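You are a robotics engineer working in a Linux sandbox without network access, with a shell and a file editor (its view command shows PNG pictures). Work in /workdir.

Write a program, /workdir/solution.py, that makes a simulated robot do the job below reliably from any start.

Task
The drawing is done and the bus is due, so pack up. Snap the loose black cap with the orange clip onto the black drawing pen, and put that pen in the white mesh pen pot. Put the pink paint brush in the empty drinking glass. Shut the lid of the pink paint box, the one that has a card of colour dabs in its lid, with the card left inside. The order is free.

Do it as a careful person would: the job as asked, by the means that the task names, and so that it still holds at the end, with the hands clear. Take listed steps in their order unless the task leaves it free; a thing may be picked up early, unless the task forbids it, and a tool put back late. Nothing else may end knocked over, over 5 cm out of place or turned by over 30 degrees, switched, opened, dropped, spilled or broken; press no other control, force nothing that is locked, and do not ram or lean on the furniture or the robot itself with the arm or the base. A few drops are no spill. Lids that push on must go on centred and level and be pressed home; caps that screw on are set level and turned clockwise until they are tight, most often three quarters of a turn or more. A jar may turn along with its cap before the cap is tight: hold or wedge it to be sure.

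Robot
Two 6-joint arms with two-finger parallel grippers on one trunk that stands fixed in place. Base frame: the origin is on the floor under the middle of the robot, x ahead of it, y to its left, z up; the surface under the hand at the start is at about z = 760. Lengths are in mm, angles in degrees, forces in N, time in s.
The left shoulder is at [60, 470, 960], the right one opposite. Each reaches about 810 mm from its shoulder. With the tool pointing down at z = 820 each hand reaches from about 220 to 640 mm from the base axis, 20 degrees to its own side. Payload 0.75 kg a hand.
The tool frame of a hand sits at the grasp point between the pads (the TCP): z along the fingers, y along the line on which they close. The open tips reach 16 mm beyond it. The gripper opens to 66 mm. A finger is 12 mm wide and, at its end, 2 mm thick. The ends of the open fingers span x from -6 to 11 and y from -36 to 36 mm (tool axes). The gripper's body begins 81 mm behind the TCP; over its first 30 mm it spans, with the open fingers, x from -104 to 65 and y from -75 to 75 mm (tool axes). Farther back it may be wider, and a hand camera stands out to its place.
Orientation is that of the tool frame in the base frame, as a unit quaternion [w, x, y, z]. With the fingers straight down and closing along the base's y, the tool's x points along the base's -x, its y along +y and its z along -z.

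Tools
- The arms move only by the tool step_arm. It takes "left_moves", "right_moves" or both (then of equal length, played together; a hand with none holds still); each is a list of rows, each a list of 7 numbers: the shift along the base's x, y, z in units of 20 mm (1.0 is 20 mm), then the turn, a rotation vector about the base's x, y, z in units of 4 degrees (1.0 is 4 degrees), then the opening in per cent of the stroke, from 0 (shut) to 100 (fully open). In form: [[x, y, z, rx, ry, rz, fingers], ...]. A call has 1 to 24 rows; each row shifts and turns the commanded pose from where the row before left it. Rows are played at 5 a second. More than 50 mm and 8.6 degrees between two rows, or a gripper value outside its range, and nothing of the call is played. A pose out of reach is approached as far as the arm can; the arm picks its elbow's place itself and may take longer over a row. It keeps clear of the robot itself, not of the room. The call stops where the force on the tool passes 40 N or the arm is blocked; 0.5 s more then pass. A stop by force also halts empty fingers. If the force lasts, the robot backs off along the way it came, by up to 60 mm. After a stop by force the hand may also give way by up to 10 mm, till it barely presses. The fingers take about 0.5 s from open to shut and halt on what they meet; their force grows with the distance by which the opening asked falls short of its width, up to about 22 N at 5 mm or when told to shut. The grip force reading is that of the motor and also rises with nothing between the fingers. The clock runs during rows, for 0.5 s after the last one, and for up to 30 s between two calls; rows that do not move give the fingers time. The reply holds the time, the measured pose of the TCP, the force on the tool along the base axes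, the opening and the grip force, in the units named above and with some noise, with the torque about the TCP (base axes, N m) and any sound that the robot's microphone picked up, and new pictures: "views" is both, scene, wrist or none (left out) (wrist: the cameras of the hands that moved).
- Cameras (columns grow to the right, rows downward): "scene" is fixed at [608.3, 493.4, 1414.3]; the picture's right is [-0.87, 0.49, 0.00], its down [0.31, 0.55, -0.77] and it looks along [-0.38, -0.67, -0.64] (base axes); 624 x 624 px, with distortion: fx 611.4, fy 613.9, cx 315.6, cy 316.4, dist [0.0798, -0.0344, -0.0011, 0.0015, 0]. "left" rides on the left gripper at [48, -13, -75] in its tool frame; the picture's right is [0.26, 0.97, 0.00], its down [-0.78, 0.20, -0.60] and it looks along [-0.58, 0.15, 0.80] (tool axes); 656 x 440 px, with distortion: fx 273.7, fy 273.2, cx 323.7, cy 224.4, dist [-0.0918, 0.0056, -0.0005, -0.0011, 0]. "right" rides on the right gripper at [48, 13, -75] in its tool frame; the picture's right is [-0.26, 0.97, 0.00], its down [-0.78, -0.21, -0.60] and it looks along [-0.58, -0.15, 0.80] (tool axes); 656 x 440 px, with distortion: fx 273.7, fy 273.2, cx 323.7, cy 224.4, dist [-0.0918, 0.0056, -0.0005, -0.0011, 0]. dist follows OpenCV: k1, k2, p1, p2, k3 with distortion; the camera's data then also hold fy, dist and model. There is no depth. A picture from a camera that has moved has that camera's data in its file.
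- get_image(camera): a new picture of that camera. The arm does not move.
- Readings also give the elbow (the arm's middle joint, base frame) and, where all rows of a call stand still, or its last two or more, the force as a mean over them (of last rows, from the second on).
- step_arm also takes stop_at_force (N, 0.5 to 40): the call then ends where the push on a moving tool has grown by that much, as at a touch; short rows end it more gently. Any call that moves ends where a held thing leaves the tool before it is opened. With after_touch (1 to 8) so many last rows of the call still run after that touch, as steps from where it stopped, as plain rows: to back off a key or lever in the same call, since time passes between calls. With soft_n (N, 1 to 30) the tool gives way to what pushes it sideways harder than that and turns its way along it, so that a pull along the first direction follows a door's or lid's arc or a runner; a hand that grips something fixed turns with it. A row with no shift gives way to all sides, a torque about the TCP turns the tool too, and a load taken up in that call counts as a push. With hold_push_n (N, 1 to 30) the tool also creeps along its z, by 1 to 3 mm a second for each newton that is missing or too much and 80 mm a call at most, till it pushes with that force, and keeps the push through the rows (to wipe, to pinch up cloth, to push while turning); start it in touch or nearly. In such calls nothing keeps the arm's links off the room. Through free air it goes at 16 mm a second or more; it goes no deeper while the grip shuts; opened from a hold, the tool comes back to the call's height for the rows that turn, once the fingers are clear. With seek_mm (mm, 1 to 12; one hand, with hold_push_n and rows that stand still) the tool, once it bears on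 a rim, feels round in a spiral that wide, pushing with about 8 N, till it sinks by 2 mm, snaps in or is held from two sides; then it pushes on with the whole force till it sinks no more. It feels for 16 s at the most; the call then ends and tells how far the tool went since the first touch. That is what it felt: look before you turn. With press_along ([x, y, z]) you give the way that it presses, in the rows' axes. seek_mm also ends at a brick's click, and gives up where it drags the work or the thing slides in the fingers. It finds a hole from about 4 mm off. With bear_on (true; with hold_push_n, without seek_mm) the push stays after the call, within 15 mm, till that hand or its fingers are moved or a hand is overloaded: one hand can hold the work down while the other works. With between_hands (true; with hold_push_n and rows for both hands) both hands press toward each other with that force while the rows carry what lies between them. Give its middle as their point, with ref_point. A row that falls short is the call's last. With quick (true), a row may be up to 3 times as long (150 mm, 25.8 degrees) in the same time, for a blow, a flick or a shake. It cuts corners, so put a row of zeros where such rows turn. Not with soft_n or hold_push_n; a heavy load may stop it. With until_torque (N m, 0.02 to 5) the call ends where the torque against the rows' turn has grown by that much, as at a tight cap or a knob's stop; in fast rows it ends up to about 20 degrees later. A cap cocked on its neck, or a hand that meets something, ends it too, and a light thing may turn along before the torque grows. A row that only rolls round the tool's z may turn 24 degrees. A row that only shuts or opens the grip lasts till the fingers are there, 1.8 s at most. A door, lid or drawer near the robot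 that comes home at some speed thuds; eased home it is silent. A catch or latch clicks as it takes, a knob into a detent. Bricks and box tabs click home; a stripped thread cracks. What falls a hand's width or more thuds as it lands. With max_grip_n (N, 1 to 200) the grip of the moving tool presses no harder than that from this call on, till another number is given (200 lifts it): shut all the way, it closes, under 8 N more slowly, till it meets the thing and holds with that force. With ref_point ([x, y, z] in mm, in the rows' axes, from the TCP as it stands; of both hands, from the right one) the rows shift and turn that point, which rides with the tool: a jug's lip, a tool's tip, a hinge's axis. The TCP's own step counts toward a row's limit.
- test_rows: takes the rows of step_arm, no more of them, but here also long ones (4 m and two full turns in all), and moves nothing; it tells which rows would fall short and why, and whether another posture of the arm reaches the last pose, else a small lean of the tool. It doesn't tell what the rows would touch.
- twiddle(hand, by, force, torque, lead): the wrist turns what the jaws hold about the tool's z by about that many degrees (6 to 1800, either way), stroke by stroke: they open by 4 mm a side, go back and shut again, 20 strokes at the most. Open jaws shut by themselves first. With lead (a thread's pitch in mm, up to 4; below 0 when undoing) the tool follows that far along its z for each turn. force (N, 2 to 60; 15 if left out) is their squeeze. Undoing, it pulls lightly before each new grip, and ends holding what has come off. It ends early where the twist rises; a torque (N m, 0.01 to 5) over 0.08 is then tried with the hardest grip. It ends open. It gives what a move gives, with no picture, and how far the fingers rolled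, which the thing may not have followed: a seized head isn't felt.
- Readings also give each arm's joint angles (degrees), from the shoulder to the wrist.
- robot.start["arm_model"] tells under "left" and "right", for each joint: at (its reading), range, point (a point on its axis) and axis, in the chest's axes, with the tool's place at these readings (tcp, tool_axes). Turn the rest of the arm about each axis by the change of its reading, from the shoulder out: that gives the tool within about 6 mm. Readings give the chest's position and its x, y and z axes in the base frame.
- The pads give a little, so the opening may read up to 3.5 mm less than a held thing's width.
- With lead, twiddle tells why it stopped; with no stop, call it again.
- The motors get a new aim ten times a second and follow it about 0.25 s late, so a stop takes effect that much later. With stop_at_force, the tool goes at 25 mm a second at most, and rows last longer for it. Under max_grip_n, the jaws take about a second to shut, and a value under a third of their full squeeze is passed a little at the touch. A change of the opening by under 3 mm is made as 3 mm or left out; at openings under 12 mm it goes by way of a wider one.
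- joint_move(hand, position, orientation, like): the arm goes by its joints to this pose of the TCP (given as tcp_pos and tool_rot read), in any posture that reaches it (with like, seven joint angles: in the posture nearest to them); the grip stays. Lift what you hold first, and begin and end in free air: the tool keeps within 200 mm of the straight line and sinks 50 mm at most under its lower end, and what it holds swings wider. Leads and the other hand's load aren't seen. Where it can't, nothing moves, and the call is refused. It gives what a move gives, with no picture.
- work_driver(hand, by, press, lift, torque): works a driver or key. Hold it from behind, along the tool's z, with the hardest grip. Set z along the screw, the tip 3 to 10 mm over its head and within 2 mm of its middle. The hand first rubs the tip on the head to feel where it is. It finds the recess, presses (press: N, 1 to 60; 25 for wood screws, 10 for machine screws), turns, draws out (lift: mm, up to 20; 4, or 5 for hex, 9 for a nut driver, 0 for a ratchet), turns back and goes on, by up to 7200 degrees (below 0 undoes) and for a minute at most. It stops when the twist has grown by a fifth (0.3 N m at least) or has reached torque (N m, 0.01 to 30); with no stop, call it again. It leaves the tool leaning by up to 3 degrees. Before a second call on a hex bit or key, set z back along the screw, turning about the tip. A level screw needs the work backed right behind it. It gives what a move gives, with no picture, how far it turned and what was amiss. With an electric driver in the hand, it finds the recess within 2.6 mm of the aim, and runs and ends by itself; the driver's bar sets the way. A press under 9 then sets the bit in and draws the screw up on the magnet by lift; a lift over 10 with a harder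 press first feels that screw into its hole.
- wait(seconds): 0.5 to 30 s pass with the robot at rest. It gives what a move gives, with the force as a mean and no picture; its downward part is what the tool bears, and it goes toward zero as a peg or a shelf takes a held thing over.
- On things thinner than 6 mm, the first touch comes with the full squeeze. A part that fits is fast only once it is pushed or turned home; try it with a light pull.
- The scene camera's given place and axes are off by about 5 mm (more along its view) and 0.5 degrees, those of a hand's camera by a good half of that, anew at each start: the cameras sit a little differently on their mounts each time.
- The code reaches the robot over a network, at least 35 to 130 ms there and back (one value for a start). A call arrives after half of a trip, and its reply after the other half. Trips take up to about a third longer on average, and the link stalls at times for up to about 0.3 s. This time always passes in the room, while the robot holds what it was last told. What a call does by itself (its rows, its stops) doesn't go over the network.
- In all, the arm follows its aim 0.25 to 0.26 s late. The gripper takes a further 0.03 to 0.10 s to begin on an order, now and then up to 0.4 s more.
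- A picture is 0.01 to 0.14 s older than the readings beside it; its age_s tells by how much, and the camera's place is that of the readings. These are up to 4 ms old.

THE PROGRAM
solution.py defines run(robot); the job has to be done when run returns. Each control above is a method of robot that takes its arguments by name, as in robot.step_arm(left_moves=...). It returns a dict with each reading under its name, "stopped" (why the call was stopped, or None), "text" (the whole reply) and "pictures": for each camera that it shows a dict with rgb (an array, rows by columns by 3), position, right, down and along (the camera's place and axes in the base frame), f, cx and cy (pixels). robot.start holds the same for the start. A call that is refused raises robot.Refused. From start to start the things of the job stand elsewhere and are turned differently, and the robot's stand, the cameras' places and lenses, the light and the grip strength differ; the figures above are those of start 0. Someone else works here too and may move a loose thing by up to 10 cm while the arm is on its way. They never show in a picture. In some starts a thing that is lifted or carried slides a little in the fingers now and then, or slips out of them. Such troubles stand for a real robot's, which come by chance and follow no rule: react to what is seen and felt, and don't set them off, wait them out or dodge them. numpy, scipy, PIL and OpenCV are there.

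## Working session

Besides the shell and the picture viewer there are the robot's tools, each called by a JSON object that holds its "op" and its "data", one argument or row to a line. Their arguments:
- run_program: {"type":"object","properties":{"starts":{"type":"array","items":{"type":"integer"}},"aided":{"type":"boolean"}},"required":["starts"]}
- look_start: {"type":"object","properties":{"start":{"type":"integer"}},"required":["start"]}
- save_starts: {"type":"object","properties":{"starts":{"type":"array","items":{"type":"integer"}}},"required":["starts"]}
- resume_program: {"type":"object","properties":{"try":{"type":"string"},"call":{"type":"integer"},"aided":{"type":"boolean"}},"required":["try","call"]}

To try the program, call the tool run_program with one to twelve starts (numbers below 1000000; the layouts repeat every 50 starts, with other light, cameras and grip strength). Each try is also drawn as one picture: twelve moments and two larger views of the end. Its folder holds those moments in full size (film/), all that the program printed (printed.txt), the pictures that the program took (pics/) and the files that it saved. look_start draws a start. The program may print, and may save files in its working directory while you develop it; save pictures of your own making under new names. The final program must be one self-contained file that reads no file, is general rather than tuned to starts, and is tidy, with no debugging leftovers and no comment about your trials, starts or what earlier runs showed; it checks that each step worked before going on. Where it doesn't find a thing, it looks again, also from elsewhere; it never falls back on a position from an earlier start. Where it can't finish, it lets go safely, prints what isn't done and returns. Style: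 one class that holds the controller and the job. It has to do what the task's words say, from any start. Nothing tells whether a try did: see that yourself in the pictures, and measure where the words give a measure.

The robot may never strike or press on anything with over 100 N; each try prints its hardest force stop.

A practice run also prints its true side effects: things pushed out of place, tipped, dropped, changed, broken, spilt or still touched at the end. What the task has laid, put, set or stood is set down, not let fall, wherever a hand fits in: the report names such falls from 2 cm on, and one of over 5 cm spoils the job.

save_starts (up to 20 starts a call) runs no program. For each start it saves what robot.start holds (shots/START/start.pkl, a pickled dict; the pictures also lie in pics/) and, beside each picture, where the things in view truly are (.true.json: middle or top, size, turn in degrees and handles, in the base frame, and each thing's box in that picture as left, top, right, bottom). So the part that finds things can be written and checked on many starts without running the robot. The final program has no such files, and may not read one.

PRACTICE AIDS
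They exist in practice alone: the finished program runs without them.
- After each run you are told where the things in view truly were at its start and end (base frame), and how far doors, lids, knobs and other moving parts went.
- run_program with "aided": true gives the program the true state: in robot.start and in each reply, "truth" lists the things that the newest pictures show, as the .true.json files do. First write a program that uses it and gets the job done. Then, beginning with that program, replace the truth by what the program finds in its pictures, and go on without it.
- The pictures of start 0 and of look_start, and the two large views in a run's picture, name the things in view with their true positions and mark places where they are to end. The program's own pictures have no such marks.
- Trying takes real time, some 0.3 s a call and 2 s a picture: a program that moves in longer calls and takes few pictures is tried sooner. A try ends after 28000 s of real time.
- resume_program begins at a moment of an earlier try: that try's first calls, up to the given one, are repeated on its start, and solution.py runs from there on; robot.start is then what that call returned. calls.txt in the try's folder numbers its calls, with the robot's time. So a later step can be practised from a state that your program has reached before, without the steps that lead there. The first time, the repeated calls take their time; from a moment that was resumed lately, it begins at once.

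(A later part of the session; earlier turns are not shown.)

```bash
cd /workdir; sed -n 1074,1432p dev/core.py
```

```text
    def locate_vessel(self, name, views, low, high, glance=False):
        """Where, between two corners, views show a circle of edges at the height of a vessel's rim most clearly.

        Unless it is a mere glance, a place counts for less if few views show it, or only far ones.
        """
        kind, step = VESSELS[name], 1.5
        grid, layers = self.from_above(views, np.subtract(low[:2], 45), np.add(high[:2], 45),
                                       TABLE + kind.rim_height, step)
        edges, black, weights = 0, 0, 0
        for maps, weight in layers:
            weight = weight > 0 if glance else weight
            along_x, along_y = np.gradient(maps[..., TONE], step)
            slope = along_x + 1j * along_y
            edges += weight * slope ** 2 / (abs(slope) ** 2 + 0.015 ** 2)
            black += weight * maps[..., BLACK]
            weights += weight
        offset = step * (np.arange(-32, 33)[:, None] + 1j * np.arange(-32, 33))
        band = np.exp(-((abs(offset) - kind.rim) / kind.band) ** 2)
        band /= band.sum()
        radial = band * np.exp(2j * np.angle(offset))

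        def round_rim(image, kernel):
            return cv2.filter2D(image.astype(np.float32), -1, kernel, borderType=cv2.BORDER_CONSTANT)

        seen = round_rim(weights, band)
        score = round_rim(edges.real, radial.real) + round_rim(edges.imag, radial.imag)
        score /= seen + (0.25 if glance else 0.75)
        score -= blur(score, 8)
        white = round_rim(weights - black, band) / (seen + 0.25)
        score *= white > 0.6 if name == "pot" else 1
        if name == "glass" and "pot" in self.vessels:
            score *= np.linalg.norm(grid[..., :2] - self.vessels["pot"].place[:2], axis=2) > 60
        grid, score, seen = (image[30:-30, 30:-30] for image in (grid, score, seen))
        best = np.unravel_index(score.argmax(), score.shape)
        return Record(place=np.r_[grid[best][:2], TABLE], score=score[best], seen=seen[best])

    def vessel_moved(self, name, views):
        """Whether views show that a vessel is no longer where it was."""
        place = self.vessels[name].place
        views = [view for view in views if angle_between(view.place - place - VESSELS[name].height * Z, Z) < 70]
        if not views:
            return False
        here, around = (self.locate_vessel(name, views, place - reach, place + reach, True) for reach in (9, 120))
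        elsewhere = around.score > here.score + 0.12
        return self.alarm(name, here.seen > 0.7 and (here.score < 0.14 or elsewhere)
                          or around.seen > 0.7 and around.score > 0.28 and elsewhere)

    def alarm(self, name, seems_moved):
        """Whether to believe a glance that a thing has moved: not if closer looks keep finding it in place."""
        self.alarms[name] += bool(seems_moved)
        return seems_moved and self.alarms[name] <= 3

    def rod_evidence(self, name, views, ends, axes):
        """How well the views bear out each pose of a slim thing: by its outline and by its mark.

        Each of the two comes as a sum and as the most that the sum could be.
        """
        kind = RODS[name]
        stations, radii = kind.profile
        along = np.linspace(stations[0], stations[-1], 3 * int(min(kind.length / 7, 14))).reshape(-1, 3)
        radius = np.interp(along, stations, radii)[..., None]
        axis = axes[:, None, None, :, 2]
        spine = ends[:, None, None] + along[..., None] * axis
        colour, first, last, stand_off = kind.mark
        on_and_off = np.r_[np.linspace(first, last, 12), first - 8, first - 5, last + 5, last + 8]
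        marks = ends[:, None] + on_and_off[:, None] * axes[:, None, :, 2] + stand_off * axes[:, None, :, 0]
        sums = np.zeros((4, len(ends)))
        for view in views:
            sight = spine[:, len(along) // 2, None, :1] - view.place
            distance = np.linalg.norm(sight, axis=-1, keepdims=True)
            sight /= distance
            across = np.cross(axis, sight)
            across /= np.linalg.norm(across, axis=-1, keepdims=True) + 1e-9
            upward = np.cross(sight, across)
            gap = 0.3 + 1.2 * distance / view.focal[0]
            pairs = [[spine + side * (radius + way * gap) * across for side in (-1, 1)] for way in (-1, 1)]
            bulge = kind.radius * abs((sight * axis).sum(-1, keepdims=True))
            for points, way in zip(pairs, (-1, 1)):
                points += [ends[:, None, None] + end * kind.length * axis
                           + (2 * end - 1) * (bulge + way * gap) * upward
                           + np.array([[-0.4], [0], [0.4]]) * radii[-end] * across for end in kind.ends]
            inner, outer = (self.sample(view, view.maps, np.concatenate(points, axis=1)) for points in pairs)
            weight = np.minimum(1, 200 / distance.ravel()) ** 2
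            seen = np.minimum(inner, outer)[..., SEEN].min(-1) > 0.99
            seen = seen * np.r_[np.ones(2 * len(along)), np.full(len(kind.ends), 2)] * weight[:, None]
            contrast = abs((outer - inner)[..., TONE].mean(-1))
            black = 1
            if "pen" in name:
                body = self.sample(view, view.maps, spine + [[-0.5], [0], [0.5]] * radius * across)
                black = 1 - 2.5 * np.median((1 - body[..., BLACK]) * body[..., SEEN], axis=-1).mean(1)
            mark = self.sample(view, view.maps, marks)
            shown = mark[..., colour] * mark[..., SEEN]
            shown = np.maximum(shown[:, :12].mean(1) - 0.7 * (stand_off == 0) * shown[:, 12:].mean(1), 0)
            facing = np.clip(1.5 - stand_off / 3 * (sight[:, 0, 0] * axes[:, :, 0]).sum(1), 0, 1) * weight
            sums += [black * (seen * contrast / (contrast + 0.25)).sum(1), seen.sum(1),
                     facing * shown, facing * mark[:, :12, SEEN].mean(1)]
        return sums

    def rod_scores(self, name, views, ends, axes, expected=False):
        """One score for each pose. Where the thing is expected, its mark may well be hidden."""
        outline, outline_most, mark, mark_most = self.rod_evidence(name, views, ends, axes)
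        doubt = 2 + min(RODS[name].length, 130) / 20
        return (outline / (outline_most + doubt) - 0.1) * (0.25 + np.sqrt((mark + 0.1 * expected) / (mark_most + 0.15)))

    def narrow_down(self, scores, start, spread):
        """The values near a start to which scores(), which takes many at once, gives the most."""
        middle, spread = np.array(start, float), np.array(spread, float)
        for _ in range(9):
            values = middle + spread * self.random.normal(size=(150, len(middle)))
            values[0] = middle
            best = values[np.argsort(-scores(values))[:15]]
            middle, spread = best.mean(0), 0.35 * spread + 0.8 * best.std(0)
        return middle[None]

    def fit_rod(self, name, views, poses, start, spread, expected=False):
        """The best of the ends and axes that poses() makes from values near a start."""
        def scores(values):
            return self.rod_scores(name, views, *poses(values), expected)

        values = self.narrow_down(scores, start, spread)
        ends, axes = poses(values)
        return Record(name=name, end=ends[0], axes=axes[0], score=scores(values)[0], sure=False)

    def locate_rod(self, name, views, low, high):
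        """Poses at which views show a slim thing on the table, lying or (the cap) standing, the best first."""
        kind = RODS[name]
        _, first, last, stand_off = kind.mark
        anchor = np.array([stand_off, 0, (first + last) / 2])
        views = [self.without_hidden(view) for view in views]
        found = []
        for standing in (True, False) if name == "cap" else (False,):
            def poses(values):
                """From x and y of the mark's middle, the heading, and the roll about the thing's axis."""
                tilt = np.full(len(values), 0 if standing else 90)
                axes = Rotation.from_euler("ZYZ", np.c_[values[:, 2], tilt, values[:, 3]], degrees=True).as_matrix()
                ends = np.c_[values[:, :2] - (axes @ anchor)[:, :2],
                             np.full(len(values), TABLE + (0 if standing else kind.radius))]
                return ends, axes

            rolls = range(60, 360, 60) if stand_off and not standing else (0,)
            seeds = self.mark_spots(name, views, low, high, TABLE + (anchor[2] if standing else kind.radius))
            tries = np.array([[*seed, yaw, roll] for seed in seeds for yaw in range(0, 360, 3) for roll in rolls])
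            scores = self.rod_scores(name, views, *poses(tries)).reshape(len(seeds), -1)
            for best in np.argsort(-scores.max(1))[:4]:
                start = tries.reshape(len(seeds), -1, 4)[best, scores[best].argmax()]
                if not stand_off:  # the spot may lie anywhere along the thing
                    slid = np.array([start + [*slide * heading(start[2])[:2], way, 0]
                                     for slide in range(-130, 131, 2) for way in (0, 180)])
                    start = slid[self.rod_scores(name, views, *poses(slid)).argmax()]
                spread = [2, 2, 20, 0] if standing else [2, 2, 200 / kind.length, 25 * (stand_off > 0)]
                found.append(self.fit_rod(name, views, poses, start, spread))
        return sorted(found, key=lambda rod: -rod.score)

    def without_hidden(self, view):
        """A view in which the table behind the vessels and the box counts as not seen."""
        solids = []
        for angle, thickness in ((self.box.lid, LID_THICK), (0, -BOX_HEIGHT)):
            hinge, axes = self.lid_frame(self.box, angle)
            corners = itertools.product((3, -LID_LENGTH - 3), (-BOX_HALF[1] - 3, BOX_HALF[1] + 3), (0, thickness))
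            solids.append(hinge + np.array(list(corners)) @ axes.T)
        for name, vessel in self.vessels.items():
            kind = VESSELS[name]
            solids.append([vessel.place + radius * heading(angle) + height * Z for angle in range(0, 360, 20)
                           for radius, height in ((kind.foot + 8, 0), (kind.radius + 3, kind.height))])
        mask = view.maps[..., SEEN].copy()
        for points in solids:
            self.cover(view, mask, np.array(points))
        return Record(**{**vars(view), "maps": np.dstack([view.maps[..., :SEEN], mask])})

    def mark_spots(self, name, views, low, high, height):
        """The places at this height where the views agree best on a small spot of the colour of a thing's mark."""
        grid, layers = self.from_above(views, low, high, height, 1.5)
        total = sum(weight for _, weight in layers) + 0.3
        spots = blur(sum(weight * maps[..., RODS[name].mark[0]] for maps, weight in layers) / total, 1.2)
        spots -= 1.5 * blur(spots, 8)
        local = (grid - self.box.place) @ turn(Z, self.box.yaw)
        spots[(abs(local[..., :2]) < BOX_HALF).all(-1)] = -1
        brush = self.rods.get("brush")
        if brush and name != "brush" and brush.score > RODS["brush"].sure:
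            spots[self.rod_distance(brush, grid * [1, 1, 0] + TABLE * Z) < 9] = -1
        seeds = []
        for _ in range(24):
            row, column = np.unravel_index(spots.argmax(), spots.shape)
            seeds.append(grid[row, column, :2])
            spots[max(row - 12, 0):row + 13, max(column - 12, 0):column + 13] = -1
        return seeds

    def close_views(self, point, facing=np.zeros(3)):
        """Pictures of a point from near by and not from behind, by an empty hand if one gets there."""
        hands = sorted(HANDS, key=lambda hand: np.linalg.norm(point - self.arm[hand].shoulder)
                       + 400 * bool(self.arm[hand].load))
        views = []
        for (*distances, behind), hand in itertools.product(((140, 230, 0.1), (230, 330, 0.1), (140, 280, 0.6)), hands):
            if len(views) < 2:
                self.make_way(self.other(hand), point)
                views += self.look_at(hand, point, distances, 3,
                                      lambda sight: sight[2] < -0.6 and sight @ facing < behind)
        return views

    def find_vessel(self, name, guess=None):
        """Looks closely at a guess or at where a vessel was last seen and, if it is not there, all over the table.

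        Gives the last views.
        """
        last_seen = self.vessels.get(name)
        guess = guess or last_seen
        try:
            for _ in range(6):
                if not guess:
                    self.vessels.pop(name, None)
                    guess = self.locate_vessel(name, self.survey(), *self.work_area())
                views = self.close_views(guess.place + VESSELS[name].height * Z)
                found = views and self.locate_vessel(name, views, guess.place - 120, guess.place + 120)
                if not found or found.score < 0.185:
                    guess = None
                    continue
                moved = np.linalg.norm(found.place - guess.place) > 20
                self.vessels[name] = guess = found
                if not moved and found.score > 0.21:
                    return views
            raise Trouble("the %s was not found" % name)
        finally:
            if last_seen:
                self.vessels.setdefault(name, last_seen)

    def check_vessels(self, views):
        """Finds anew each vessel that views show to have moved."""
        for name in VESSELS:
            if self.vessel_moved(name, views):
                self.find_vessel(name)

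    def guesses(self, name):
        """Where to look for a slim thing and from which side: where it was last seen, then wherever surveys suggest."""
        if name in self.rods:
            for side in (self.clip_side(self.rods[name]), Y - Z / 2, -Y - Z / 2):
                yield self.rods[name], side
        for _ in range(2):
            for rod in self.locate_rod(name, self.survey(), *self.work_area())[:3]:
                yield rod, self.clip_side(rod)

    @staticmethod
    def clip_side(rod):
        """The way that a slim thing's clip faces, if it has one and has been seen."""
        return rod.axes[:, 0] * (rod.score > 0 and RODS[rod.name].mark[3] > 0)

    def find_rod(self, name):
        """Looks closely at one guess after another, and follows up what seems to be a slim thing."""
        kind = RODS[name]
        if name in self.rods and self.rods[name].sure:
            return self.rods[name]
        for guess, side in self.guesses(name):
            for _ in range(3):
                place = self.middle(guess)
                views = self.close_views(place, side)
                if not views:
                    break
                self.check_vessels(views)
                found = self.locate_rod(name, views, place - 170, place + 170)[0]
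                if found.score > kind.sure and np.linalg.norm(self.middle(found) - place) < 30:
                    self.rods[name], found.sure = found, True
                    self.stood.pop(name, None)
                    return found
                if found.score < max(0.6 * kind.sure, guess.score * (np.linalg.norm(found.end - guess.end) < 10)):
                    break
                guess, side = found, self.clip_side(found)
        self.rods.pop(name, None)
        raise Trouble("the %s was not found" % name)

    def rod_moved(self, rod, view):
        """Whether a view shows that a slim thing is no longer where it was found on the table."""
        def poses(values):
            return rod.end + np.c_[values, np.zeros(len(values))], np.tile(rod.axes, (len(values), 1, 1))

        seen = self.fit_rod(rod.name, [view], poses, [0, 0], [1, 1], True)
        return self.alarm(rod.name, seen.score < 0.06 or np.linalg.norm(seen.end - rod.end) > 4.5)

    def streak_in(self, vessel_name, views):
        """How clearly views show a streak from a vessel's floor to its rim: dark in the pot, pink in the glass."""
        place, kind = self.vessels[vessel_name].place, VESSELS[vessel_name]
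        images = [np.dstack([-2.5 * blur(view.maps[..., TONE], 1) if vessel_name == "pot"
                             else 2 * view.maps[..., PINK], view.maps[..., SEEN]]) for view in views]

        def scores(values):
            """From the bearings of its foot and of where it leans on the rim, and how far out the foot is."""
            foot, rim = (place + np.c_[reach * np.cos(angle), reach * np.sin(angle), 0 * angle + height]
                         for angle, reach, height in ((values[:, 0], values[:, 2], kind.floor),
                                                      (values[:, 1], kind.rim - 6, kind.height)))
            spine = np.linspace(foot, rim, 12, axis=1)
            total, count = 0, 4
            for view, image in zip(views, images):
                across = np.cross(rim - foot, foot - view.place)[:, None]
                across *= 9 / np.linalg.norm(across, axis=2, keepdims=True)
                left, middle, right = (self.sample(view, image, spine + side * across) for side in (-1, 0, 1))
                seen = (left * middle * right)[..., 1]
                total += (seen * np.clip(middle - np.maximum(left, right), -0.5, 1)[..., 0]).sum(1)
                count += seen.sum(1)
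            return total / count

        tries = self.random.uniform(0, [2 * np.pi, 2 * np.pi, kind.foot], (10000, 3))
        return scores(self.narrow_down(scores, tries[scores(tries).argmax()], [0.1, 0.05, 2]))[0]

    def fit_load(self, hand, views):
        """How views show a hand's load to lie between the pads; most likely it has hardly moved."""
        load, (tcp, axes) = self.arm[hand].load, self.pose(hand)
        axis = load.axes[:, 2]
        along = (PAD - load.end) @ axis

        def poses(values):
            """From the slide along the load, its shifts across and towards a pad, and its swivel."""
            swivel = Rotation.from_rotvec(values[:, 3:4] * Y, degrees=True).as_matrix()
            pivot = load.end * [1, 0, 1] + along * axis + values[:, 1:3] @ [np.cross(Y, axis), Y]
            ends = pivot - (along + values[:, :1]) * (swivel @ axis)
            return tcp + ends @ axes.T, axes @ swivel @ load.axes

        def scores(values):
            """The last value is the other hand's error of calibration, towards a pad."""
            ends, turned = poses(values)
            change, error = values[:, :4], values[:, 4:]
            total = -0.3 * (np.log1p((change / [2, 1.5, 0.5, 3]) ** 2) + (change / [15, 5, 1.5, 40]) ** 2).sum(1)
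            for view in views:
                other = view.camera != hand
                outline, outline_most, mark, mark_most = self.rod_evidence(
                    load.name, [view], ends + other * error * axes[:, 1], turned)
                total += outline - 0.2 * outline_most
                total += (RODS[load.name].telling if other else 5) * (mark - 0.15 * mark_most)
            return total - 0.5 * (error[:, 0] / 3) ** 2

        spreads = np.array([[1.5, 1, 0.5, 2.5, 3], [4, 2, 0.5, 6, 3], [12, 5, 0.5, 18, 3], [4, 2, 0.5, 60, 3]])
        tries = self.random.normal(size=(6000, 5)) * np.tile(spreads, (1500, 1))
        values = np.vstack([self.narrow_down(scores, start, [2, 0.7, 0.4, 1.5, 1])
                            for start in tries[np.argsort(-scores(tries))[:3]]])
        best = scores(values).argmax()
        ends, turned = poses(values)
        return Record(name=load.name, end=ends[best], axes=turned[best], score=scores(values)[best])

    def measure_load(self, hand, views):
        """Notes how a load lies between the pads, as views show it; tells whether they do so clearly.

        The hand's own camera looks too nearly along the pads to tell by itself.
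        """
        if all(view.camera == hand for view in views):
            return False
        seen = self.fit_load(hand, views)
        if seen.score > 0:
            self.arm[hand].load = self.as_load(seen, *self.pose(hand))
        return seen.score > 3

    def inspect(self, hand, target):
        """Measures a load with its hand's camera and with the other one, aimed at a point."""
        closing = self.pose(hand)[1][:, 1]
        views = [self.look(hand, hand)]
        for *distances, squareness in ((130, 210, 0.65), (130, 300, 0.4), (250, 450, 0.3)):
            views += self.look_at(self.other(hand), target, distances, 2, shown=hand,
                                  accept=lambda sight: sight[2] < -0.25 and abs(sight @ closing) > squareness)
            if self.measure_load(hand, views) or len(views) > 4:
                break

    # ------------------------------------------------------- taking and giving
```

```bash
cd /workdir; sed -n 1432,1931p dev/core.py
```

```text
    @staticmethod
    def grasp_load(name, grasps, choice, along, slant):
        """A slim thing in tool axes, at the best place of the pads. Three numbers
        from 0 to 1 choose one of the grasps and the values within its ranges."""
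        alongs, slants = grasps[min(int(choice * len(grasps)), len(grasps) - 1)]
        axes = turn(Y, -np.interp(slant, [0, 1], slants))
        return Record(name=name, end=PAD - np.interp(along, [0, 1], alongs) * axes[:, 2], axes=axes)

    @staticmethod
    def off_the_table(tcp, axes):
        """The nearest place, without a shift towards a pad, at which the open fingers do not reach into the table."""
        corners = np.array([[PAD[0] + x, y * PICK_OPENING / 2, TIP] for x in (-6, 6) for y in (-1, 1)])
        upward = Z - axes[:, 1] * axes[2, 1]
        return tcp + upward / upward[2] * max(0, TABLE - (tcp + corners @ axes.T)[:, 2].min())

    def holder_of(self, name):
        return next((hand for hand, arm in self.arm.items() if arm.load and arm.load.name == name), None)

    def plan_pick(self, hand, rod, grasps):
        """How a hand can take a slim thing off the table; None if it cannot. The pads keep off the cap's clip."""
        axis = rod.axes[:, 2]
        standing = axis[2] > 0.7
        square = rod.axes[:, 1] if standing else np.cross(Z, axis)

        def rate(choice, along, slant, roll, flip):
            load = self.grasp_load(rod.name, grasps, choice, along, slant)
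            tcp, axes = self.carrying(load, rod.end, axis, turn(axis, roll + 180 * (flip > 0)) @ square)
            if axes[2, 2] > -0.5:
                return None
            tcp = self.off_the_table(tcp, axes)
            poses = [(tcp - RETREAT * axes[:, 2], axes), (tcp, axes)]
            plan = self.ease(hand, poses, PICK_OPENING, [rod.name, "table", "arm", "load"])
            if plan:
                plan.score -= abs(roll) / 2 + 5 * abs(slant - 0.5)
            return plan

        for roll in (18, 90) if standing else (18,):
            plan = self.best_of(rate, [0, 0, 0, -roll, -1], [1, 1, 1, roll, 1], 900)
            if plan:
                return plan
        return None

    def pick(self, rod, plan):
        """Takes a slim thing off the table, after a last look at it."""
        hand, (above, (tcp, axes)) = plan.hand, plan.poses
        rod.sure = False
        self.make_way(self.other(hand), tcp)
        if not self.ease(hand, plan.poses, PICK_OPENING, [rod.name, "table"]):
            raise Trouble("the way to the %s is blocked" % rod.name)
        self.grip(hand, PICK_OPENING)
        self.travel(hand, plan.postures[0], 1.5)
        if self.rod_moved(rod, self.look(hand)):
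            raise Trouble("the %s is no longer where it was" % rod.name)
        if rod.axes[2, 2] > 0.7:
            self.glide(hand, tcp, axes, step=5, tolerance=1)
            self.relax(hand)
        else:
            narrow = 2 * RODS[rod.name].radius + 5
            rise = (PICK_OPENING - narrow) / 2 * abs(axes[2, 1])  # of the lower finger, as it closes that far
            self.glide(hand, tcp - 2.2 * Z, axes, step=5)
            self.grip(hand, narrow)
            self.glide(hand, tcp - (2.2 + rise) * Z, axes)
        taken = self.take_hold(hand, rod)
        if taken:
            self.homes.setdefault(rod.name, self.middle(rod))
            del self.rods[rod.name]
        self.glide(hand, *above)
        if not taken:
            raise Trouble("the %s hand missed the %s" % (hand, rod.name))

    def take_hold(self, hand, rod):
        """Shuts the fingers on a slim thing, and opens them again if they do not come to its width."""
        fits = -4.5 < self.grip(hand, 0) - 2 * RODS[rod.name].radius < 3
        if fits:
            self.arm[hand].load, self.arm[hand].passing = self.as_load(rod, *self.pose(hand)), False
            self.relax(hand)
        else:
            self.grip(hand, PICK_OPENING)
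        return fits

    def let_go(self, hand, passed_on=False):
        """Opens the fingers and draws them back along themselves."""
        self.relax(hand)
        if passed_on:
            self.arm[hand].load = None
        else:
            self.write_off(hand)
        self.grip(hand, PICK_OPENING)
        self.back_off(hand)
        if passed_on:
            with contextlib.suppress(Trouble):
                self.park(hand)

    def back_off(self, hand):
        tcp, axes = self.pose(hand)
        self.glide(hand, tcp - RETREAT * axes[:, 2], step=6)

    def set_down(self, hand):
        """Lays a hand's load on a free spot near to where it was taken from. The cap may stand."""
        load = self.arm[hand].load
        kind, home = RODS[load.name], self.homes[load.name]

        def rate(x, y, yaw, tilt, spin):
            standing = load.name == "cap" and tilt < 90
            axis = Z if standing else turn(Z, yaw) @ turn(Y, tilt)[:, 2]
            middle = np.array([x, y, TABLE + abs(axis[2]) * kind.length / 2 + kind.radius * (not standing)])
            tcp, axes = self.carrying(load, middle - axis * kind.length / 2, axis,
                                      turn(axis, spin) @ heading(yaw + 90))
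            if axes[2, 2] > -0.4:
                return None
            tcp = self.off_the_table(tcp, axes)
            poses = [(tcp + 35 * Z, axes), (tcp, axes), (tcp - RETREAT * axes[:, 2], axes)]
            plan = self.ease(hand, poses, PICK_OPENING, ["table", "arm"], 8)
            if plan:
                above = np.c_[middle + 50 * Z + np.outer([-0.4, 0, 0.4], axis * kind.length), np.zeros(3)]
                plan.score += min(self.room_gaps(above, RODS).min(), 90) / 2 - np.linalg.norm(middle - home) / 5
                plan.score -= 30 * abs(axes[2, 1]) + abs(tilt - 90) * (not standing)
            return plan

        plan = self.best_of(rate, [self.lane.front + 20, max(home[1] - 250, self.lane.right + 260), -180, 65, -180],
                            [self.lane.front + 200, home[1] + 250, 180, 115, 180], 4000)
        if not plan:
            raise Trouble("there is no room to set the %s down" % load.name)
        self.make_way(self.other(hand), plan.poses[1][0])
        self.travel(hand, plan.postures[0], 1.5)
        self.glide(hand, *plan.poses[1], step=4)
        self.let_go(hand)

    def plan_meeting(self, holder, held, second_load, capping):
        """Postures in which both hands have hold of one slim thing, low over the table.

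        To cap the pen, the thing is upright and the second hand comes down along
        it, closing across the first so that neither part can swivel away. Else
        the second hand comes along its own fingers, open.
        """
        mover = self.other(holder)
        length = RODS[held.name].length

        def rate(x, y, z, yaw, tilt, spin, twist, *grasp):
            axis = turn(Z, yaw) @ turn(Y, tilt)[:, 2]
            end = np.array([x, y, z + abs(axis[2]) * length / 2]) - axis * length / 2
            closing = turn(axis, spin) @ heading(yaw + 90)
            pose = self.carrying(held, end, axis, closing)
            if self.joint_margin(holder, self.inverse(holder, *pose)) < 6:
                return None
            skew = 0.45 * (abs(twist) - 90) * capping
            load = second_load(*grasp)
            tcp, axes = self.carrying(load, end, axis,
                                      turn(axis, np.sign(twist) * (90 + skew) if capping else twist) @ closing)
            back = -axis * (CAP_DEPTH + 25) if capping else -axes[:, 2] * RETREAT
            second = self.ease(mover, [(tcp + back, axes), (tcp, axes), (tcp - 0.3 * capping * back, axes)],
                               PICK_OPENING, ["arm"], 15)
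            first = second and self.ease(holder, [pose, (pose[0] - RETREAT * pose[1][:, 2], pose[1])],
                                         PICK_OPENING, ["arm"], 15)
            if not first:
                return None
            gap = min(self.sphere_gap(self.spheres(holder, a, 20, False), self.spheres(mover, b, 20, False))
                      for a, b in itertools.product(first.postures, second.postures[:2]))
            if gap < 6:
                return None
            over_box = np.clip(y - self.box.place[1] + 140, 0, 100)
            score = (first.score + second.score + min(gap, 18) - (z - TABLE) / 12 - over_box / 15 - abs(skew) / 8
                     - capping * (180 - tilt) / 2.5 - max(self.lane.front + 50 - x, 0) / 5)
            return Record(score=score, holder=first, mover=second, load=load)

        low = [self.lane.front - 10, -120, TABLE + 25, -180, 155 if capping else 40, -180, -180, 0, 0, 0]
        high = [self.lane.front + 110, 150, TABLE + 200, 180, 180 if capping else 140, 180, 180, 1, 1, 1]
        return self.best_of(rate, low, high, 9000)

    def hand_over(self, giver, grasps):
        """Passes a load to the other hand, which takes it by one of these grasps."""
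        taker, name = self.other(giver), self.arm[giver].load.name
        if grasps and self.arm[taker].load:
            self.set_down(taker)
        plan = grasps and self.plan_meeting(giver, self.arm[giver].load,
                                            lambda *grasp: self.grasp_load(name, grasps, *grasp), False)
        if not plan:
            self.set_down(giver)
            raise Trouble("the hands cannot meet to pass the %s on" % name)
        self.park(taker)
        self.travel(giver, plan.holder.postures[0])
        self.relax(giver)
        self.inspect(giver, plan.mover.poses[1][0])
        rod = self.held(giver)
        tcp, axes = self.carrying(plan.load, rod.end, rod.axes[:, 2], plan.mover.poses[1][1][:, 1])
        self.grip(taker, PICK_OPENING)
        self.travel(taker, self.inverse(taker, tcp - RETREAT * axes[:, 2], axes), 1.5)
        self.glide(taker, tcp, axes, step=5, tolerance=1)
        self.relax(taker)
        if not self.take_hold(taker, rod):
            self.back_off(taker)
            raise Trouble("the %s hand missed the %s" % (taker, name))
        self.let_go(giver, passed_on=True)

    def fetch(self, name, grasps):
        """Gets a slim thing into a hand, by one of the grasps given for that hand; tells which hand.

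        If need be, it is first taken otherwise, and passed on or laid in the open.
        """
        if not self.holder_of(name):
            rod = self.find_rod(name)
            ways = [(hand, grasps[hand], False) for hand in grasps]
            ways += [(self.other(hand), PASSING_GRASPS.get(name), True) for hand in grasps if grasps[hand]]
            ways += [(hand, ANY_GRASPS[name], True) for hand in HANDS]
            for hand, choice, passing in ways:
                plan = choice and self.plan_pick(hand, rod, choice)
                if plan:
                    break
            else:
                rod.sure = False
                raise Trouble("no hand reaches the %s" % name)
            if self.arm[hand].load:
                self.set_down(hand)
            self.pick(rod, plan)
            self.arm[hand].passing = passing
        hand = self.holder_of(name)
        if self.arm[hand].passing or hand not in grasps:
            self.hand_over(hand, grasps.get(self.other(hand)))
        return self.holder_of(name)

    # --------------------------------------------------------------- the job

    def take_stock(self):
        """Calibrates the arms and finds everything."""
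        self.find_box()
        self.calibrate()
        views = self.survey()
        for name in VESSELS:
            vessel = self.locate_vessel(name, views, *self.work_area())
            if vessel.score > 0.24:
                self.vessels[name] = vessel
            else:
                self.find_vessel(name, vessel)
        for name in ("brush", "pen", "cap"):
            self.rods[name] = self.locate_rod(name, views, *self.work_area())[0]

    def shut_lid(self):
        """Swings the lid over with shut fingers and presses it home, while the other hand watches the box."""
        hand = min(HANDS, key=lambda hand: np.linalg.norm(self.box.place - self.arm[hand].shoulder))
        box_axes = turn(Z, self.box.yaw)

        def arc(tilt, lean, along, count):
            axes = box_axes @ turn(X, tilt) @ turn(Y, lean) @ frame(-Z, -X)
            lids = [self.lid_frame(self.box, angle) for angle in np.linspace(self.box.lid + 18, 0, count)]
            return [(hinge + lid @ [12 - LID_LENGTH, along, LID_THICK + 1] - axes @ [PAD[0], 0, TIP], axes)
                    for hinge, lid in lids]

        def rate(tilt, lean, along):
            poses = arc(tilt, lean, along, 5)
            plan = self.ease(hand, [(poses[0][0] + 40 * Z, poses[0][1]), *poses], 0, ["box", "arm"])
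            if plan:
                plan.score -= abs(tilt) / 10 + abs(lean) / 5 + abs(along) / 4
            return plan

        plan = self.best_of(rate, [-45, -10, -25], [45, 5, 25], 200)
        plan = plan or self.best_of(rate, [-60, -45, -60], [60, 20, 60], 600)
        if not plan:
            raise Trouble("the lid is out of reach")
        self.park(hand)
        views = self.watch_over(plan, self.box.place + BOX_HEIGHT * Z, 280,
                                lambda sight: sight[2] < -0.5 and sight @ box_axes[:, 0] > 0.1)
        self.check_box(views)
        self.grip(hand, 0)
        self.travel(hand, plan.postures[0])
        self.check_box([self.look(view.camera) for view in views])
        self.heard = ""
        poses = arc(*plan.values, 50)
        swung = self.glide(hand, *poses[0]) and self.follow(hand, [self.inverse(hand, *pose) for pose in poses[1:]])
        for force in range(4, 36, 4):
            if not swung or "click" in self.heard or not self.press({hand: -force * Z}):
                break
        tcp, _ = self.pose(hand)
        self.relax(hand)
        self.glide(hand, tcp + 50 * Z)
        if "click" not in self.heard:
            raise Trouble("the lid did not click shut")
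        self.box.lid = 0.0

    def cap_pen(self):
        """Holds the pen nib up in one hand and pushes the cap on with the other."""
        cap_hand = self.holder_of("cap")
        if not cap_hand:
            loose = self.find_rod("cap")
            hands = sorted(HANDS, key=lambda hand: bool(self.arm[hand].load))
            cap_hand = next((hand for hand in hands if self.plan_pick(hand, loose, GRASPS["cap"])), hands[0])
        pen_hand = self.fetch("pen", {self.other(cap_hand): GRASPS["pen"]})
        self.fetch("cap", {cap_hand: GRASPS["cap"]})
        pen, cap = self.arm[pen_hand], self.arm[cap_hand]
        plan = self.plan_meeting(pen_hand, self.capped(pen.load), lambda *_: self.capped(cap.load), True)
        if not plan:
            self.empty_hands()
            raise Trouble("the hands cannot meet to cap the pen")
        self.make_way(cap_hand, plan.holder.poses[0][0])
        self.travel(pen_hand, plan.holder.postures[0])
        self.relax(pen_hand)
        self.inspect(pen_hand, self.held(pen_hand).end)
        self.heard = ""
        with contextlib.suppress(Slip):
            self.push_cap_on(cap_hand, plan.mover.poses[1][1][:, 1])
        if self.heard.rfind("snap") <= self.heard.rfind("pop"):
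            if cap.load:
                self.set_down(cap_hand)  # it may have been pushed askew in the fingers
            raise Trouble("the cap did not snap on")
        for name in ("cap", "pen"):
            self.homes["capped pen"] = self.homes[name]
            if name in self.rods:
                self.rods["capped pen"] = Record(**vars(self.capped(self.rods.pop(name))), score=0, sure=False)
        for arm in (pen, cap):
            if arm.load:
                arm.load = self.capped(arm.load)
                self.rods.pop("capped pen", None)
        if pen.load and cap.load:
            self.let_go(pen_hand, passed_on=True)

    def push_cap_on(self, hand, closing):
        """Works the cap over the nib and presses harder and harder till it snaps; else draws it off again."""
        holder = self.other(hand)
        if self.work_cap_over(hand, closing):
            for force in range(3, 37, 3):
                push = force * self.held(holder).axes[:, 2]
                mouth = self.cap_mouth(hand)
                astray = mouth[2] > CAP_DEPTH + 11 or np.linalg.norm(mouth[:2]) > 7
                if "snap" in self.heard or astray or not self.press({hand: push, holder: -push}):
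                    break
            self.relax(*HANDS)
        if "snap" not in self.heard:
            back = (self.cap_mouth(hand)[2] + 30) * self.held(holder).axes[:, 2]
            self.glide(hand, self.pose(hand)[0] - back, step=4)

    def cap_mouth(self, hand):
        """Where the mouth of the cap in this hand is, in the axes of the pen in the other."""
        pen = self.held(self.other(hand))
        return (self.held(hand).end - pen.end) @ pen.axes

    def work_cap_over(self, hand, closing):
        """Lowers the cap over the nib, circling it lightly so that it finds its way past the barrel's shoulder.

        Where it sticks, it is lifted and tried a little aside. Tells whether it has got through.
        """
        load, pen = self.arm[hand].load, self.held(self.other(hand))

        def pose_at(depth, aside):
            return self.carrying(load, pen.end + pen.axes @ (aside + depth * Z), -pen.axes[:, 2], closing)

        self.travel(hand, self.inverse(hand, *pose_at(-25, 0)))
        for radius, angle in zip((0, 2, 2, 2, 3, 3, 3), (0, 0, 120, 240, 60, 180, 300)):
            aside = radius * heading(angle)
            self.glide(hand, *pose_at(-7, aside), step=4)
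            self.settle(hand, self.inverse(hand, *pose_at(-6, aside)), 0.8, load.end)
            self.glide(hand, *pose_at(4, aside), step=2)
            for top in range(4, 26, 2):
                depth = self.cap_mouth(hand)[2]
                if depth > 17:
                    return self.glide(hand, *pose_at(CAP_DEPTH - 4, self.cap_mouth(hand) * [0.5, 0.5, 0]), step=2)
                if depth < top - 5:
                    break
                parts = np.arange(1, 25) / 24
                widest = 3 + 0.6 * max(top - depth, 0) * (depth > 6)  # wider if the nib is in but it lags
                spiral = [pose_at(top + 2 * part, aside + radius * heading(1080 * part))
                          for part, radius in zip(parts, widest * (1 - parts if top % 4 else parts))]
                if not self.follow(hand, [self.inverse(hand, *pose) for pose in spiral]):
                    return False
            self.glide(hand, *pose_at(-20, aside), step=4)
        return False

    @staticmethod
    def capped(part):
        """The capped pen that the pen or the cap is to be a part of."""
        length = RODS["cap"].length
        if part.name == "pen":
            return Record(name="capped pen", axes=part.axes, end=part.end - (length - CAP_DEPTH) * part.axes[:, 2])
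        return Record(name="capped pen", axes=part.axes * [1, -1, -1], end=part.end + length * part.axes[:, 2])

    def plan_stow(self, hand, load, name, like=None):
        """How a hand can stand a load in a vessel, leaning towards the rim; None if it cannot.

        With an earlier plan, the new one keeps near to that and clear of the other arm.
        """
        vessel, kind, rod = self.vessels[name], VESSELS[name], RODS[load.name]
        first_down = (PAD - load.end) @ load.axes[:, 2] > rod.length / 2
        depth = kind.height - kind.floor
        ignore = [name, "table"] + ["arm"] * (not like) + ["load"] * (load is not self.arm[hand].load)

        def rate(yaw, lean, spin):
            up = turn(Z, yaw) @ turn(Y, lean)[:, 2]
            span = depth * np.tan(np.radians(lean))
            spare = kind.foot + kind.rim - kind.band - 2 * rod.radius - span
            foot = vessel.place + (kind.floor + 2) * Z - heading(yaw) * (kind.foot - rod.radius - spare / 2)
            closing = turn(up, spin) @ heading(yaw + 90)
            tcp, axes = (self.carrying(load, foot, up, closing) if first_down
                         else self.carrying(load, foot + rod.length * up, -up, closing))
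            entry = tcp + vessel.place + (kind.height + 25) * Z - foot
            plan = self.ease(hand, [(entry, axes), (tcp, axes), (tcp - RETREAT * axes[:, 2], axes)],
                             PICK_OPENING, ignore, 8)
            if not plan:
                return None
            spheres = self.spheres(hand, plan.postures[1], PICK_OPENING, loaded=False)
            outside = np.linalg.norm(spheres[:, :2] - vessel.place[:2], axis=1) - kind.rim
            wall = np.hypot(outside, np.maximum(spheres[:, 2] - TABLE - kind.height, 0))
            gap = (wall - kind.band - spheres[:, 3]).min()
            plan.score += min(gap, 12) - abs(lean - 17) / 2
            return plan if gap > 3 and axes[2, 2] < (-0.05 if like else -0.15) else None

        if like:
            return self.best_of(rate, like.values - [8, 3, 8], like.values + [8, 2, 8], 150)
        return self.best_of(rate, [-180, 6, -180], [180, 22, 180], 1200)

    def stow(self, name, vessel_name):
        """Stands a slim thing in a vessel."""
        views = self.find_vessel(vessel_name)
        if not self.stands_in(name, vessel_name, views):
            self.check_vessels(views)
            hand = self.holder_of(name)
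            if hand and not self.plan_stow(hand, self.arm[hand].load, vessel_name):
                self.arm[hand].passing = True
            grasps = {hand: [grasp for grasp in GRASPS[name]
                             if self.plan_stow(hand, self.grasp_load(name, [grasp], 0, 0.5, 0.5), vessel_name)]
                      for hand in HANDS[::-1]}
            views = self.lower_into(self.fetch(name, grasps), vessel_name)
            if not self.stands_in(name, vessel_name, views):
                raise Trouble("the %s is not seen in the %s" % (name, vessel_name))
        self.rods.pop(name, None)

    def stands_in(self, name, vessel_name, views):
        """Whether a slim thing has left a hand over a vessel and views show it inside."""
        return self.stood.get(name) == vessel_name and self.streak_in(vessel_name, views) > 0.4

    def lower_into(self, hand, name):
        """Stands a hand's load in a vessel, while the other hand watches; gives views of the outcome."""
        arm = self.arm[hand]
        plan = self.plan_stow(hand, arm.load, name)
        if not plan:
            raise Trouble("the %s hand does not reach the %s" % (hand, name))
        rim = self.vessels[name].place + VESSELS[name].height * Z
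        self.make_way(hand, rim)
        for inspected in (False, True):
            views = self.watch_over(plan, rim + 20 * Z, 200, lambda sight: -0.85 < sight[2] < -0.4)
            cameras = [view.camera for view in views] + [hand]
            if not inspected:
                self.travel(hand, plan.postures[0])
            views = [self.look(camera, hand) for camera in cameras]
            if self.vessel_moved(name, views):
                raise Trouble("the %s has been moved" % name)
            if inspected or self.measure_load(hand, views):
                break
            self.inspect(hand, self.middle(self.held(hand)))
        plan = self.plan_stow(hand, arm.load, name, plan)
        if not plan:
            raise Trouble("the %s has turned in the fingers" % arm.load.name)
        entry, bottom, _ = plan.poses
        self.glide(hand, *entry, tolerance=1.5)
        lowered = self.glide(hand, *bottom, step=5, tolerance=1.5)
        if not lowered or self.vessel_moved(name, [self.look(camera) for camera in cameras]):
            self.glide(hand, *entry, step=5)
            raise Trouble("the %s did not go into the %s" % (arm.load.name, name))
        self.let_go(hand)
        return [self.look(camera) for camera in cameras]

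    def empty_hands(self):
        for hand in HANDS:
            if self.arm[hand].load:
                self.set_down(hand)

    def attempt(self, step, *things):
        """Repeats a step, which starts from however things stand, till it has worked; tells whether it has."""
        troubles = collections.Counter()
        while sum(troubles.values()) < 10 and max(troubles.values(), default=0) < 5:
            try:
                step(*things)
                return True
            except (Trouble, self.robot.Refused) as trouble:
                print("Trouble:", trouble)
                troubles[str(trouble)] += 1
                for arm in self.arm.values():
                    arm.adrift |= not isinstance(trouble, Trouble)
        return False

    def achieve(self, title, step, *things):
        """Does a part of the job, or else says so and puts down what the hands hold; tells which."""
        self.alarms.clear()
        done = self.attempt(step, *things)
        if not done:
            print("Not done:", title)
            self.attempt(self.empty_hands)
        return done

    def work(self):
        if self.achieve("the whole job", self.take_stock):
            self.achieve("shutting the paint box", self.shut_lid)
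            if self.achieve("capping the pen and putting it in the pot", self.cap_pen):
                self.achieve("putting the pen in the pot", self.stow, "capped pen", "pot")
            self.achieve("putting the brush in the glass", self.stow, "brush", "glass")
        for hand in HANDS:
            self.attempt(self.park, hand)


def run(robot):
    PackUp(robot).work()
```

```bash
cd /workdir/dev; cat ed.py; cat build.sh; cat trial.py; cat lg.sh; cat ends.py
```

```text
from sub import sub as _sub
import glob
def sub(a,b):
    f=[f.split('/')[-1] for f in glob.glob('/workdir/dev/parts/*.py') if a in open(f).read()]; assert len(f)==1,(f,a); _sub(f[0],a,b)
#!/bin/bash
cd /workdir/dev; cat parts/*.py > core.py; python3 -c "import core"
"""Logging subclass for aided trials: compares what the program finds with the truth."""
from exp import *
import core
KEY={'pen':'drawing pen','cap':'pen cap','brush':'round paint','capped pen':'drawing pen','pot':'pen pot','glass':'drinking'}
def pack(v):
    d=dict(vars(v)); d['rgb']=cv2.imencode('.png',v.rgb.astype(np.uint8))[1]; d['mask']=cv2.imencode('.png',v.maps[...,SEEN].astype(np.uint8))[1]; del d['maps']; return d
def unpack(d):
    v=Record(**d); v.rgb=cv2.imdecode(d['rgb'],1).astype(np.float32); v.maps=PackUp.features(v.rgb,cv2.imdecode(d['mask'],0).astype(np.float32)); return v
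class Trial(getattr(core,'PackUp')):
    gauge=None; recent=None; count=0
    def tr(s,name):
        t=[t for n,t in s.robot.truth.items() if KEY.get(name,name) in n]; return t[0] if t else None
    def w(s,p): return s.gauge[0]+turn(Z,s.gauge[1])@(np.array(p,float)-s.gauge[2])
    def err(s,rod):
        t=s.tr(rod.name)
        if not t or not s.gauge: return ''
        m=rod.end+rod.axes[:,2]*73 if rod.name=='capped pen' else s.middle(rod)
        tilt=angle_between(rod.axes[:,2],Z); tilt=min(tilt,180-tilt)
        return 'err %s tilt %.0f/%s'%(np.round(m-s.w(t['centre']),1),90-tilt if rod.name=='brush' else tilt,t['tilt'])
    def say(s,*a): log('%d t%.0f'%(s.robot.n,s.state['t']),*a)
    def keep(s,tag,**k):
        s.count+=1; t={n:(s.w(s.tr(n)['centre']) if s.gauge else None,s.tr(n)['yaw'],s.tr(n)['tilt']) for n in KEY if s.tr(n)}
        pickle.dump(dict(views=[pack(v) for v in s.recent or []],truth=t,box=s.box,lane=s.lane,vessels=s.vessels,**k),open('v%02d_%s.pkl'%(s.count,tag.replace(' ','')),'wb')); s.recent=[]
    def look(s,*a,**k):
        v=super().look(*a,**k); s.watch(); s.recent=(s.recent or [])+[v]; return v
    def calibrate(s):
        r=super().calibrate(); lid=s.tr('box lid')
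        if lid: s.gauge=(s.box.place.copy(),s.box.yaw,np.array(lid['pivot'])-[60,80,22])
        s.say('box',s.box.place,round(s.box.yaw,1),s.box.lid); s.recent=[]; return r
    def take_stock(s):
        super().take_stock(); s.recent=[]; s.say('stock',*['%s %.2f'%(n,r.score) for n,r in {**s.vessels,**s.rods}.items()])
    def find_rod(s,name):
        s.recent=[]
        try: r=super().find_rod(name)
        except Trouble: s.keep('lost_'+name); raise
        if s.recent: s.say('found',name,'%.2f'%r.score,s.err(r),len(s.recent),'views'); s.keep('find_'+name,rod=r)
        return r
    def find_vessel(s,name,*a):
        s.recent=[]
        v=super().find_vessel(name,*a); r=s.vessels[name]; t=s.tr(name); s.say('found',name,'%.2f'%r.score,t and s.gauge and np.round((r.place-s.w(t['centre']))[:2],1),len(s.recent),'views'); s.keep('find_'+name); return v
    def fit_rod(s,*a,**k):
        s.fitted=super().fit_rod(*a,**k); return s.fitted
    def rod_moved(s,rod,view):
        r=super().rod_moved(rod,view); s.say('  hover moved',r,'%.2f'%s.fitted.score,np.round(s.fitted.end-rod.end,1)); s.keep('hover_'+rod.name,rod=rod); return r
    def locate_vessel(s,*a):
        r=super().locate_vessel(*a); s.located=getattr(s,'located',[])[-1:]+[r]; return r
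    def vessel_moved(s,name,views):
        r=super().vessel_moved(name,views)
        if views and (r or s.located[0].seen>.3): s.say('    check',name,bool(r),''.join(v.camera[0] for v in views),'here %.2f seen %.1f around %.2f seen %.1f'%(s.located[0].score,s.located[0].seen,s.located[1].score,s.located[1].seen))
        return r
    def box_pose(s,g):
        r=super().box_pose(g)
        if s.gauge: s.say('    box seen',np.round(r[0]-s.box.place,1),'%.1f'%(r[1]-s.box.yaw),len(g.pans),'pans')
        return r
    def watch_over(s,plan,target,*a):
        v=super().watch_over(plan,target,*a); s.say('  watcher',[(x.camera,round(np.linalg.norm(x.place-target)),round(90-angle_between(x.place-target,Z))) for x in v]); return v
    def streak_in(s,*a):
        s.standing=super().streak_in(*a); return s.standing
    def stands_in(s,name,vn,views):
        r=super().stands_in(name,vn,views)
        if s.stood.get(name): s.say('  stands in',r,'%.2f'%getattr(s,'standing',-1)); s.recent=views; s.keep('in_'+vn,name=name)
        return r
    def set_down(s,h): s.say('  set down',h,s.arm[h].load.name); super().set_down(h)
    def push_cap_on(s,h,c):
        s.pushing=h
        try: super().push_cap_on(h,c)
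        finally: s.pushing=None
    pushing=None
    def load_text(s,h):
        l=s.arm[h].load; a=l.axes[:,2]; al=(PAD-l.end)@a
        return 'along %.1f off %.1f slant %.1f'%(al,(l.end-PAD)@np.cross(Y,a)*-np.sign(a[0]),-np.degrees(np.arctan2(a[0],a[2])))
    def pick(s,rod,plan):
        s.say('  pick',rod.name,plan.hand,np.round(plan.values,1),'score %.0f'%plan.score,np.round(plan.postures[-1])); super().pick(rod,plan)
        s.say('  picked',s.load_text(plan.hand),'width',s.state[plan.hand+'_grip_width'])
    places=None; inhand=None
    def command(s,aims):
        try: return super().command(aims)
        finally:
            s.watch()
            if s.pushing and all(a.load for a in s.arm.values()) and s.cap_mouth(s.pushing)[2]>0: s.depths=s.depths+[('%.0f' if len(aims.get(s.pushing,[]))==24 else '(%.0f)')%s.cap_mouth(s.pushing)[2]]
    depths=[]
    def work_cap_over(s,h,c):
        s.depths=[]; r=super().work_cap_over(h,c); s.say('    worked over',r,' '.join(s.depths),np.round(s.cap_mouth(h),1)); s.depths=[]; return r
    def press(s,forces):
        r=super().press(forces)
        if s.pushing and all(a.load for a in s.arm.values()): s.say('    press %.0f'%np.linalg.norm(forces.get(s.pushing,0)),np.round(s.cap_mouth(s.pushing),1),'nib z %.0f'%s.held(s.other(s.pushing)).end[2],'F',*[np.round(s.state[h+'_contact_force']) for h in HANDS])
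        return r
    def watch(s):
        if not s.gauge: return
        if s.places is None: s.places={}; s.inhand={}
        now={t['name']:t for t in s.robot.last.get('truth') or []}
        for n,key in [*KEY.items(),('box','new paint box lid')]:
            t=[t for m,t in now.items() if key in m]
            if not t or n=='capped pen': continue
            t=t[0]; c=s.w(t.get('pivot',t['centre'])); hs=[h for h in HANDS if s.arm[h].load and n in s.arm[h].load.name]
            if hs:
                s.places.pop(n,None); tcp,ax=s.pose(hs[0]); p=ax.T@(c-tcp); old=s.inhand.get((n,hs[0]))
                if old is None: s.inhand[n,hs[0]]=p
                elif np.linalg.norm(p-old)>3.5: s.say('    ~ SLID',n,hs[0],np.round(p-old,1),'down is',np.round(-ax[2],1)); s.inhand[n,hs[0]]=p
            else:
                for h in HANDS: s.inhand.pop((n,h),None)
                old=s.places.setdefault(n,c)
                if np.linalg.norm(c-old)>3: s.say('    ~ MOVED',n,np.round(c-old),'to',t['centre'],t.get('tilt')); s.places[n]=c
    def grip(s,h,o,**k):
        t0=s.pose(h)[0]; w=super().grip(h,o,**k); t1,a=s.pose(h); z=(t1+a@[2.3,0,16])[2]-TABLE
        if o==0 and z<22: s.say('    grip',h,w,'tip z %.1f'%z,'drift',np.round((t1-t0)@a,1))
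        return w
    def fit_load(s,*a): s.seen=super().fit_load(*a); return s.seen
    def measure_load(s,h,views):
        s.recent=list(views); s.seen=Record(score=-9); text=s.load_text(h); load=s.arm[h].load; clear=super().measure_load(h,views); tcp,ax=s.pose(h); before=Record(name=load.name,end=tcp+ax@load.end,axes=ax@load.axes)
        s.say('  inspect',before.name,'%.1f'%s.seen.score,len(s.recent),'| was',text,s.err(before),'| now',s.load_text(h),s.err(s.held(h)))
        s.keep('inspect_'+before.name,rod=s.held(h),before=before,pose=s.pose(h),load=load); return clear
    def plan_meeting(s,*a):
        t0=time.process_time(); p=super().plan_meeting(*a); s.say('  meeting',p and (round(p.score),np.round(p.values[:7]))); return p
    def plan_stow(s,h,l,n,like=None):
        p=super().plan_stow(h,l,n,like)
        if l is s.arm[h].load: s.say('  plan_stow',h,p and (round(p.score),np.round(p.values)))
        return p
    def let_go(s,h,**k):
        l=s.arm[h].load; show=l and not k
        if show: r=s.held(h); s.say('  let go',h,l.name,s.tr(l.name) and s.tr(l.name).get('foot_top_z'),s.err(r))
        super().let_go(h,**k)
    def attempt(s,step,*a):
        def logged(*a):
            try: step(*a)
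            except (Trouble,s.robot.Refused) as e: s.say('TROUBLE',step.__name__,*a,':',repr(e)); raise
        ok=super().attempt(logged,*a); s.recent=[]
        if step.__name__!='park' or not ok: s.say('DONE' if ok else 'FAILED',step.__name__,*a); save_state(s,step.__name__+''.join(a).replace(' ','')+'.state')
        return ok
#!/bin/bash
# lg.sh run: the notable lines of each start
for d in /workdir/runs/$1_start*; do echo "== $d"; grep -E 'TROUBLE|FAILED|MOVED|SLID|push |True|refused|stopped|stands in|inspect|picked|set down' $d/out.txt | grep -v 'since the first touch' | sed -e 's/ down is.*//' -e 's/| was along/| was/' -e 's/| now along/| now/' | cut -c1-${2:-190}; done
"""ends.py RUN: the large end views and the last hand pictures of each start"""
import sys,glob,cv2,numpy as np
from mont import mont
run=sys.argv[1]; ds=sorted(glob.glob('/workdir/runs/%s_start*'%run))
if len(sys.argv)>2: ds=[d for d in ds if d.split('start')[1] in sys.argv[2:]]
ims=[];labs=[]
for d in ds:
    k=d.split('start')[1]
    f=sorted(glob.glob(d+'/film/*.png'))[-1]; ims.append(cv2.resize(cv2.imread(f),(440,440))); labs.append(k)
    ps=sorted(glob.glob(d+'/pics/*.png'))[-2:]
    for p in ps: ims.append(cv2.imread(p)); labs.append(k+' '+p.split('/')[-1][:-4])
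    print(k,repr(open(d+'/printed.txt').read()) if glob.glob(d+'/printed.txt') else '')
cv2.imwrite('/workdir/view/a.png',mont(ims,3,0.8,labs))
```

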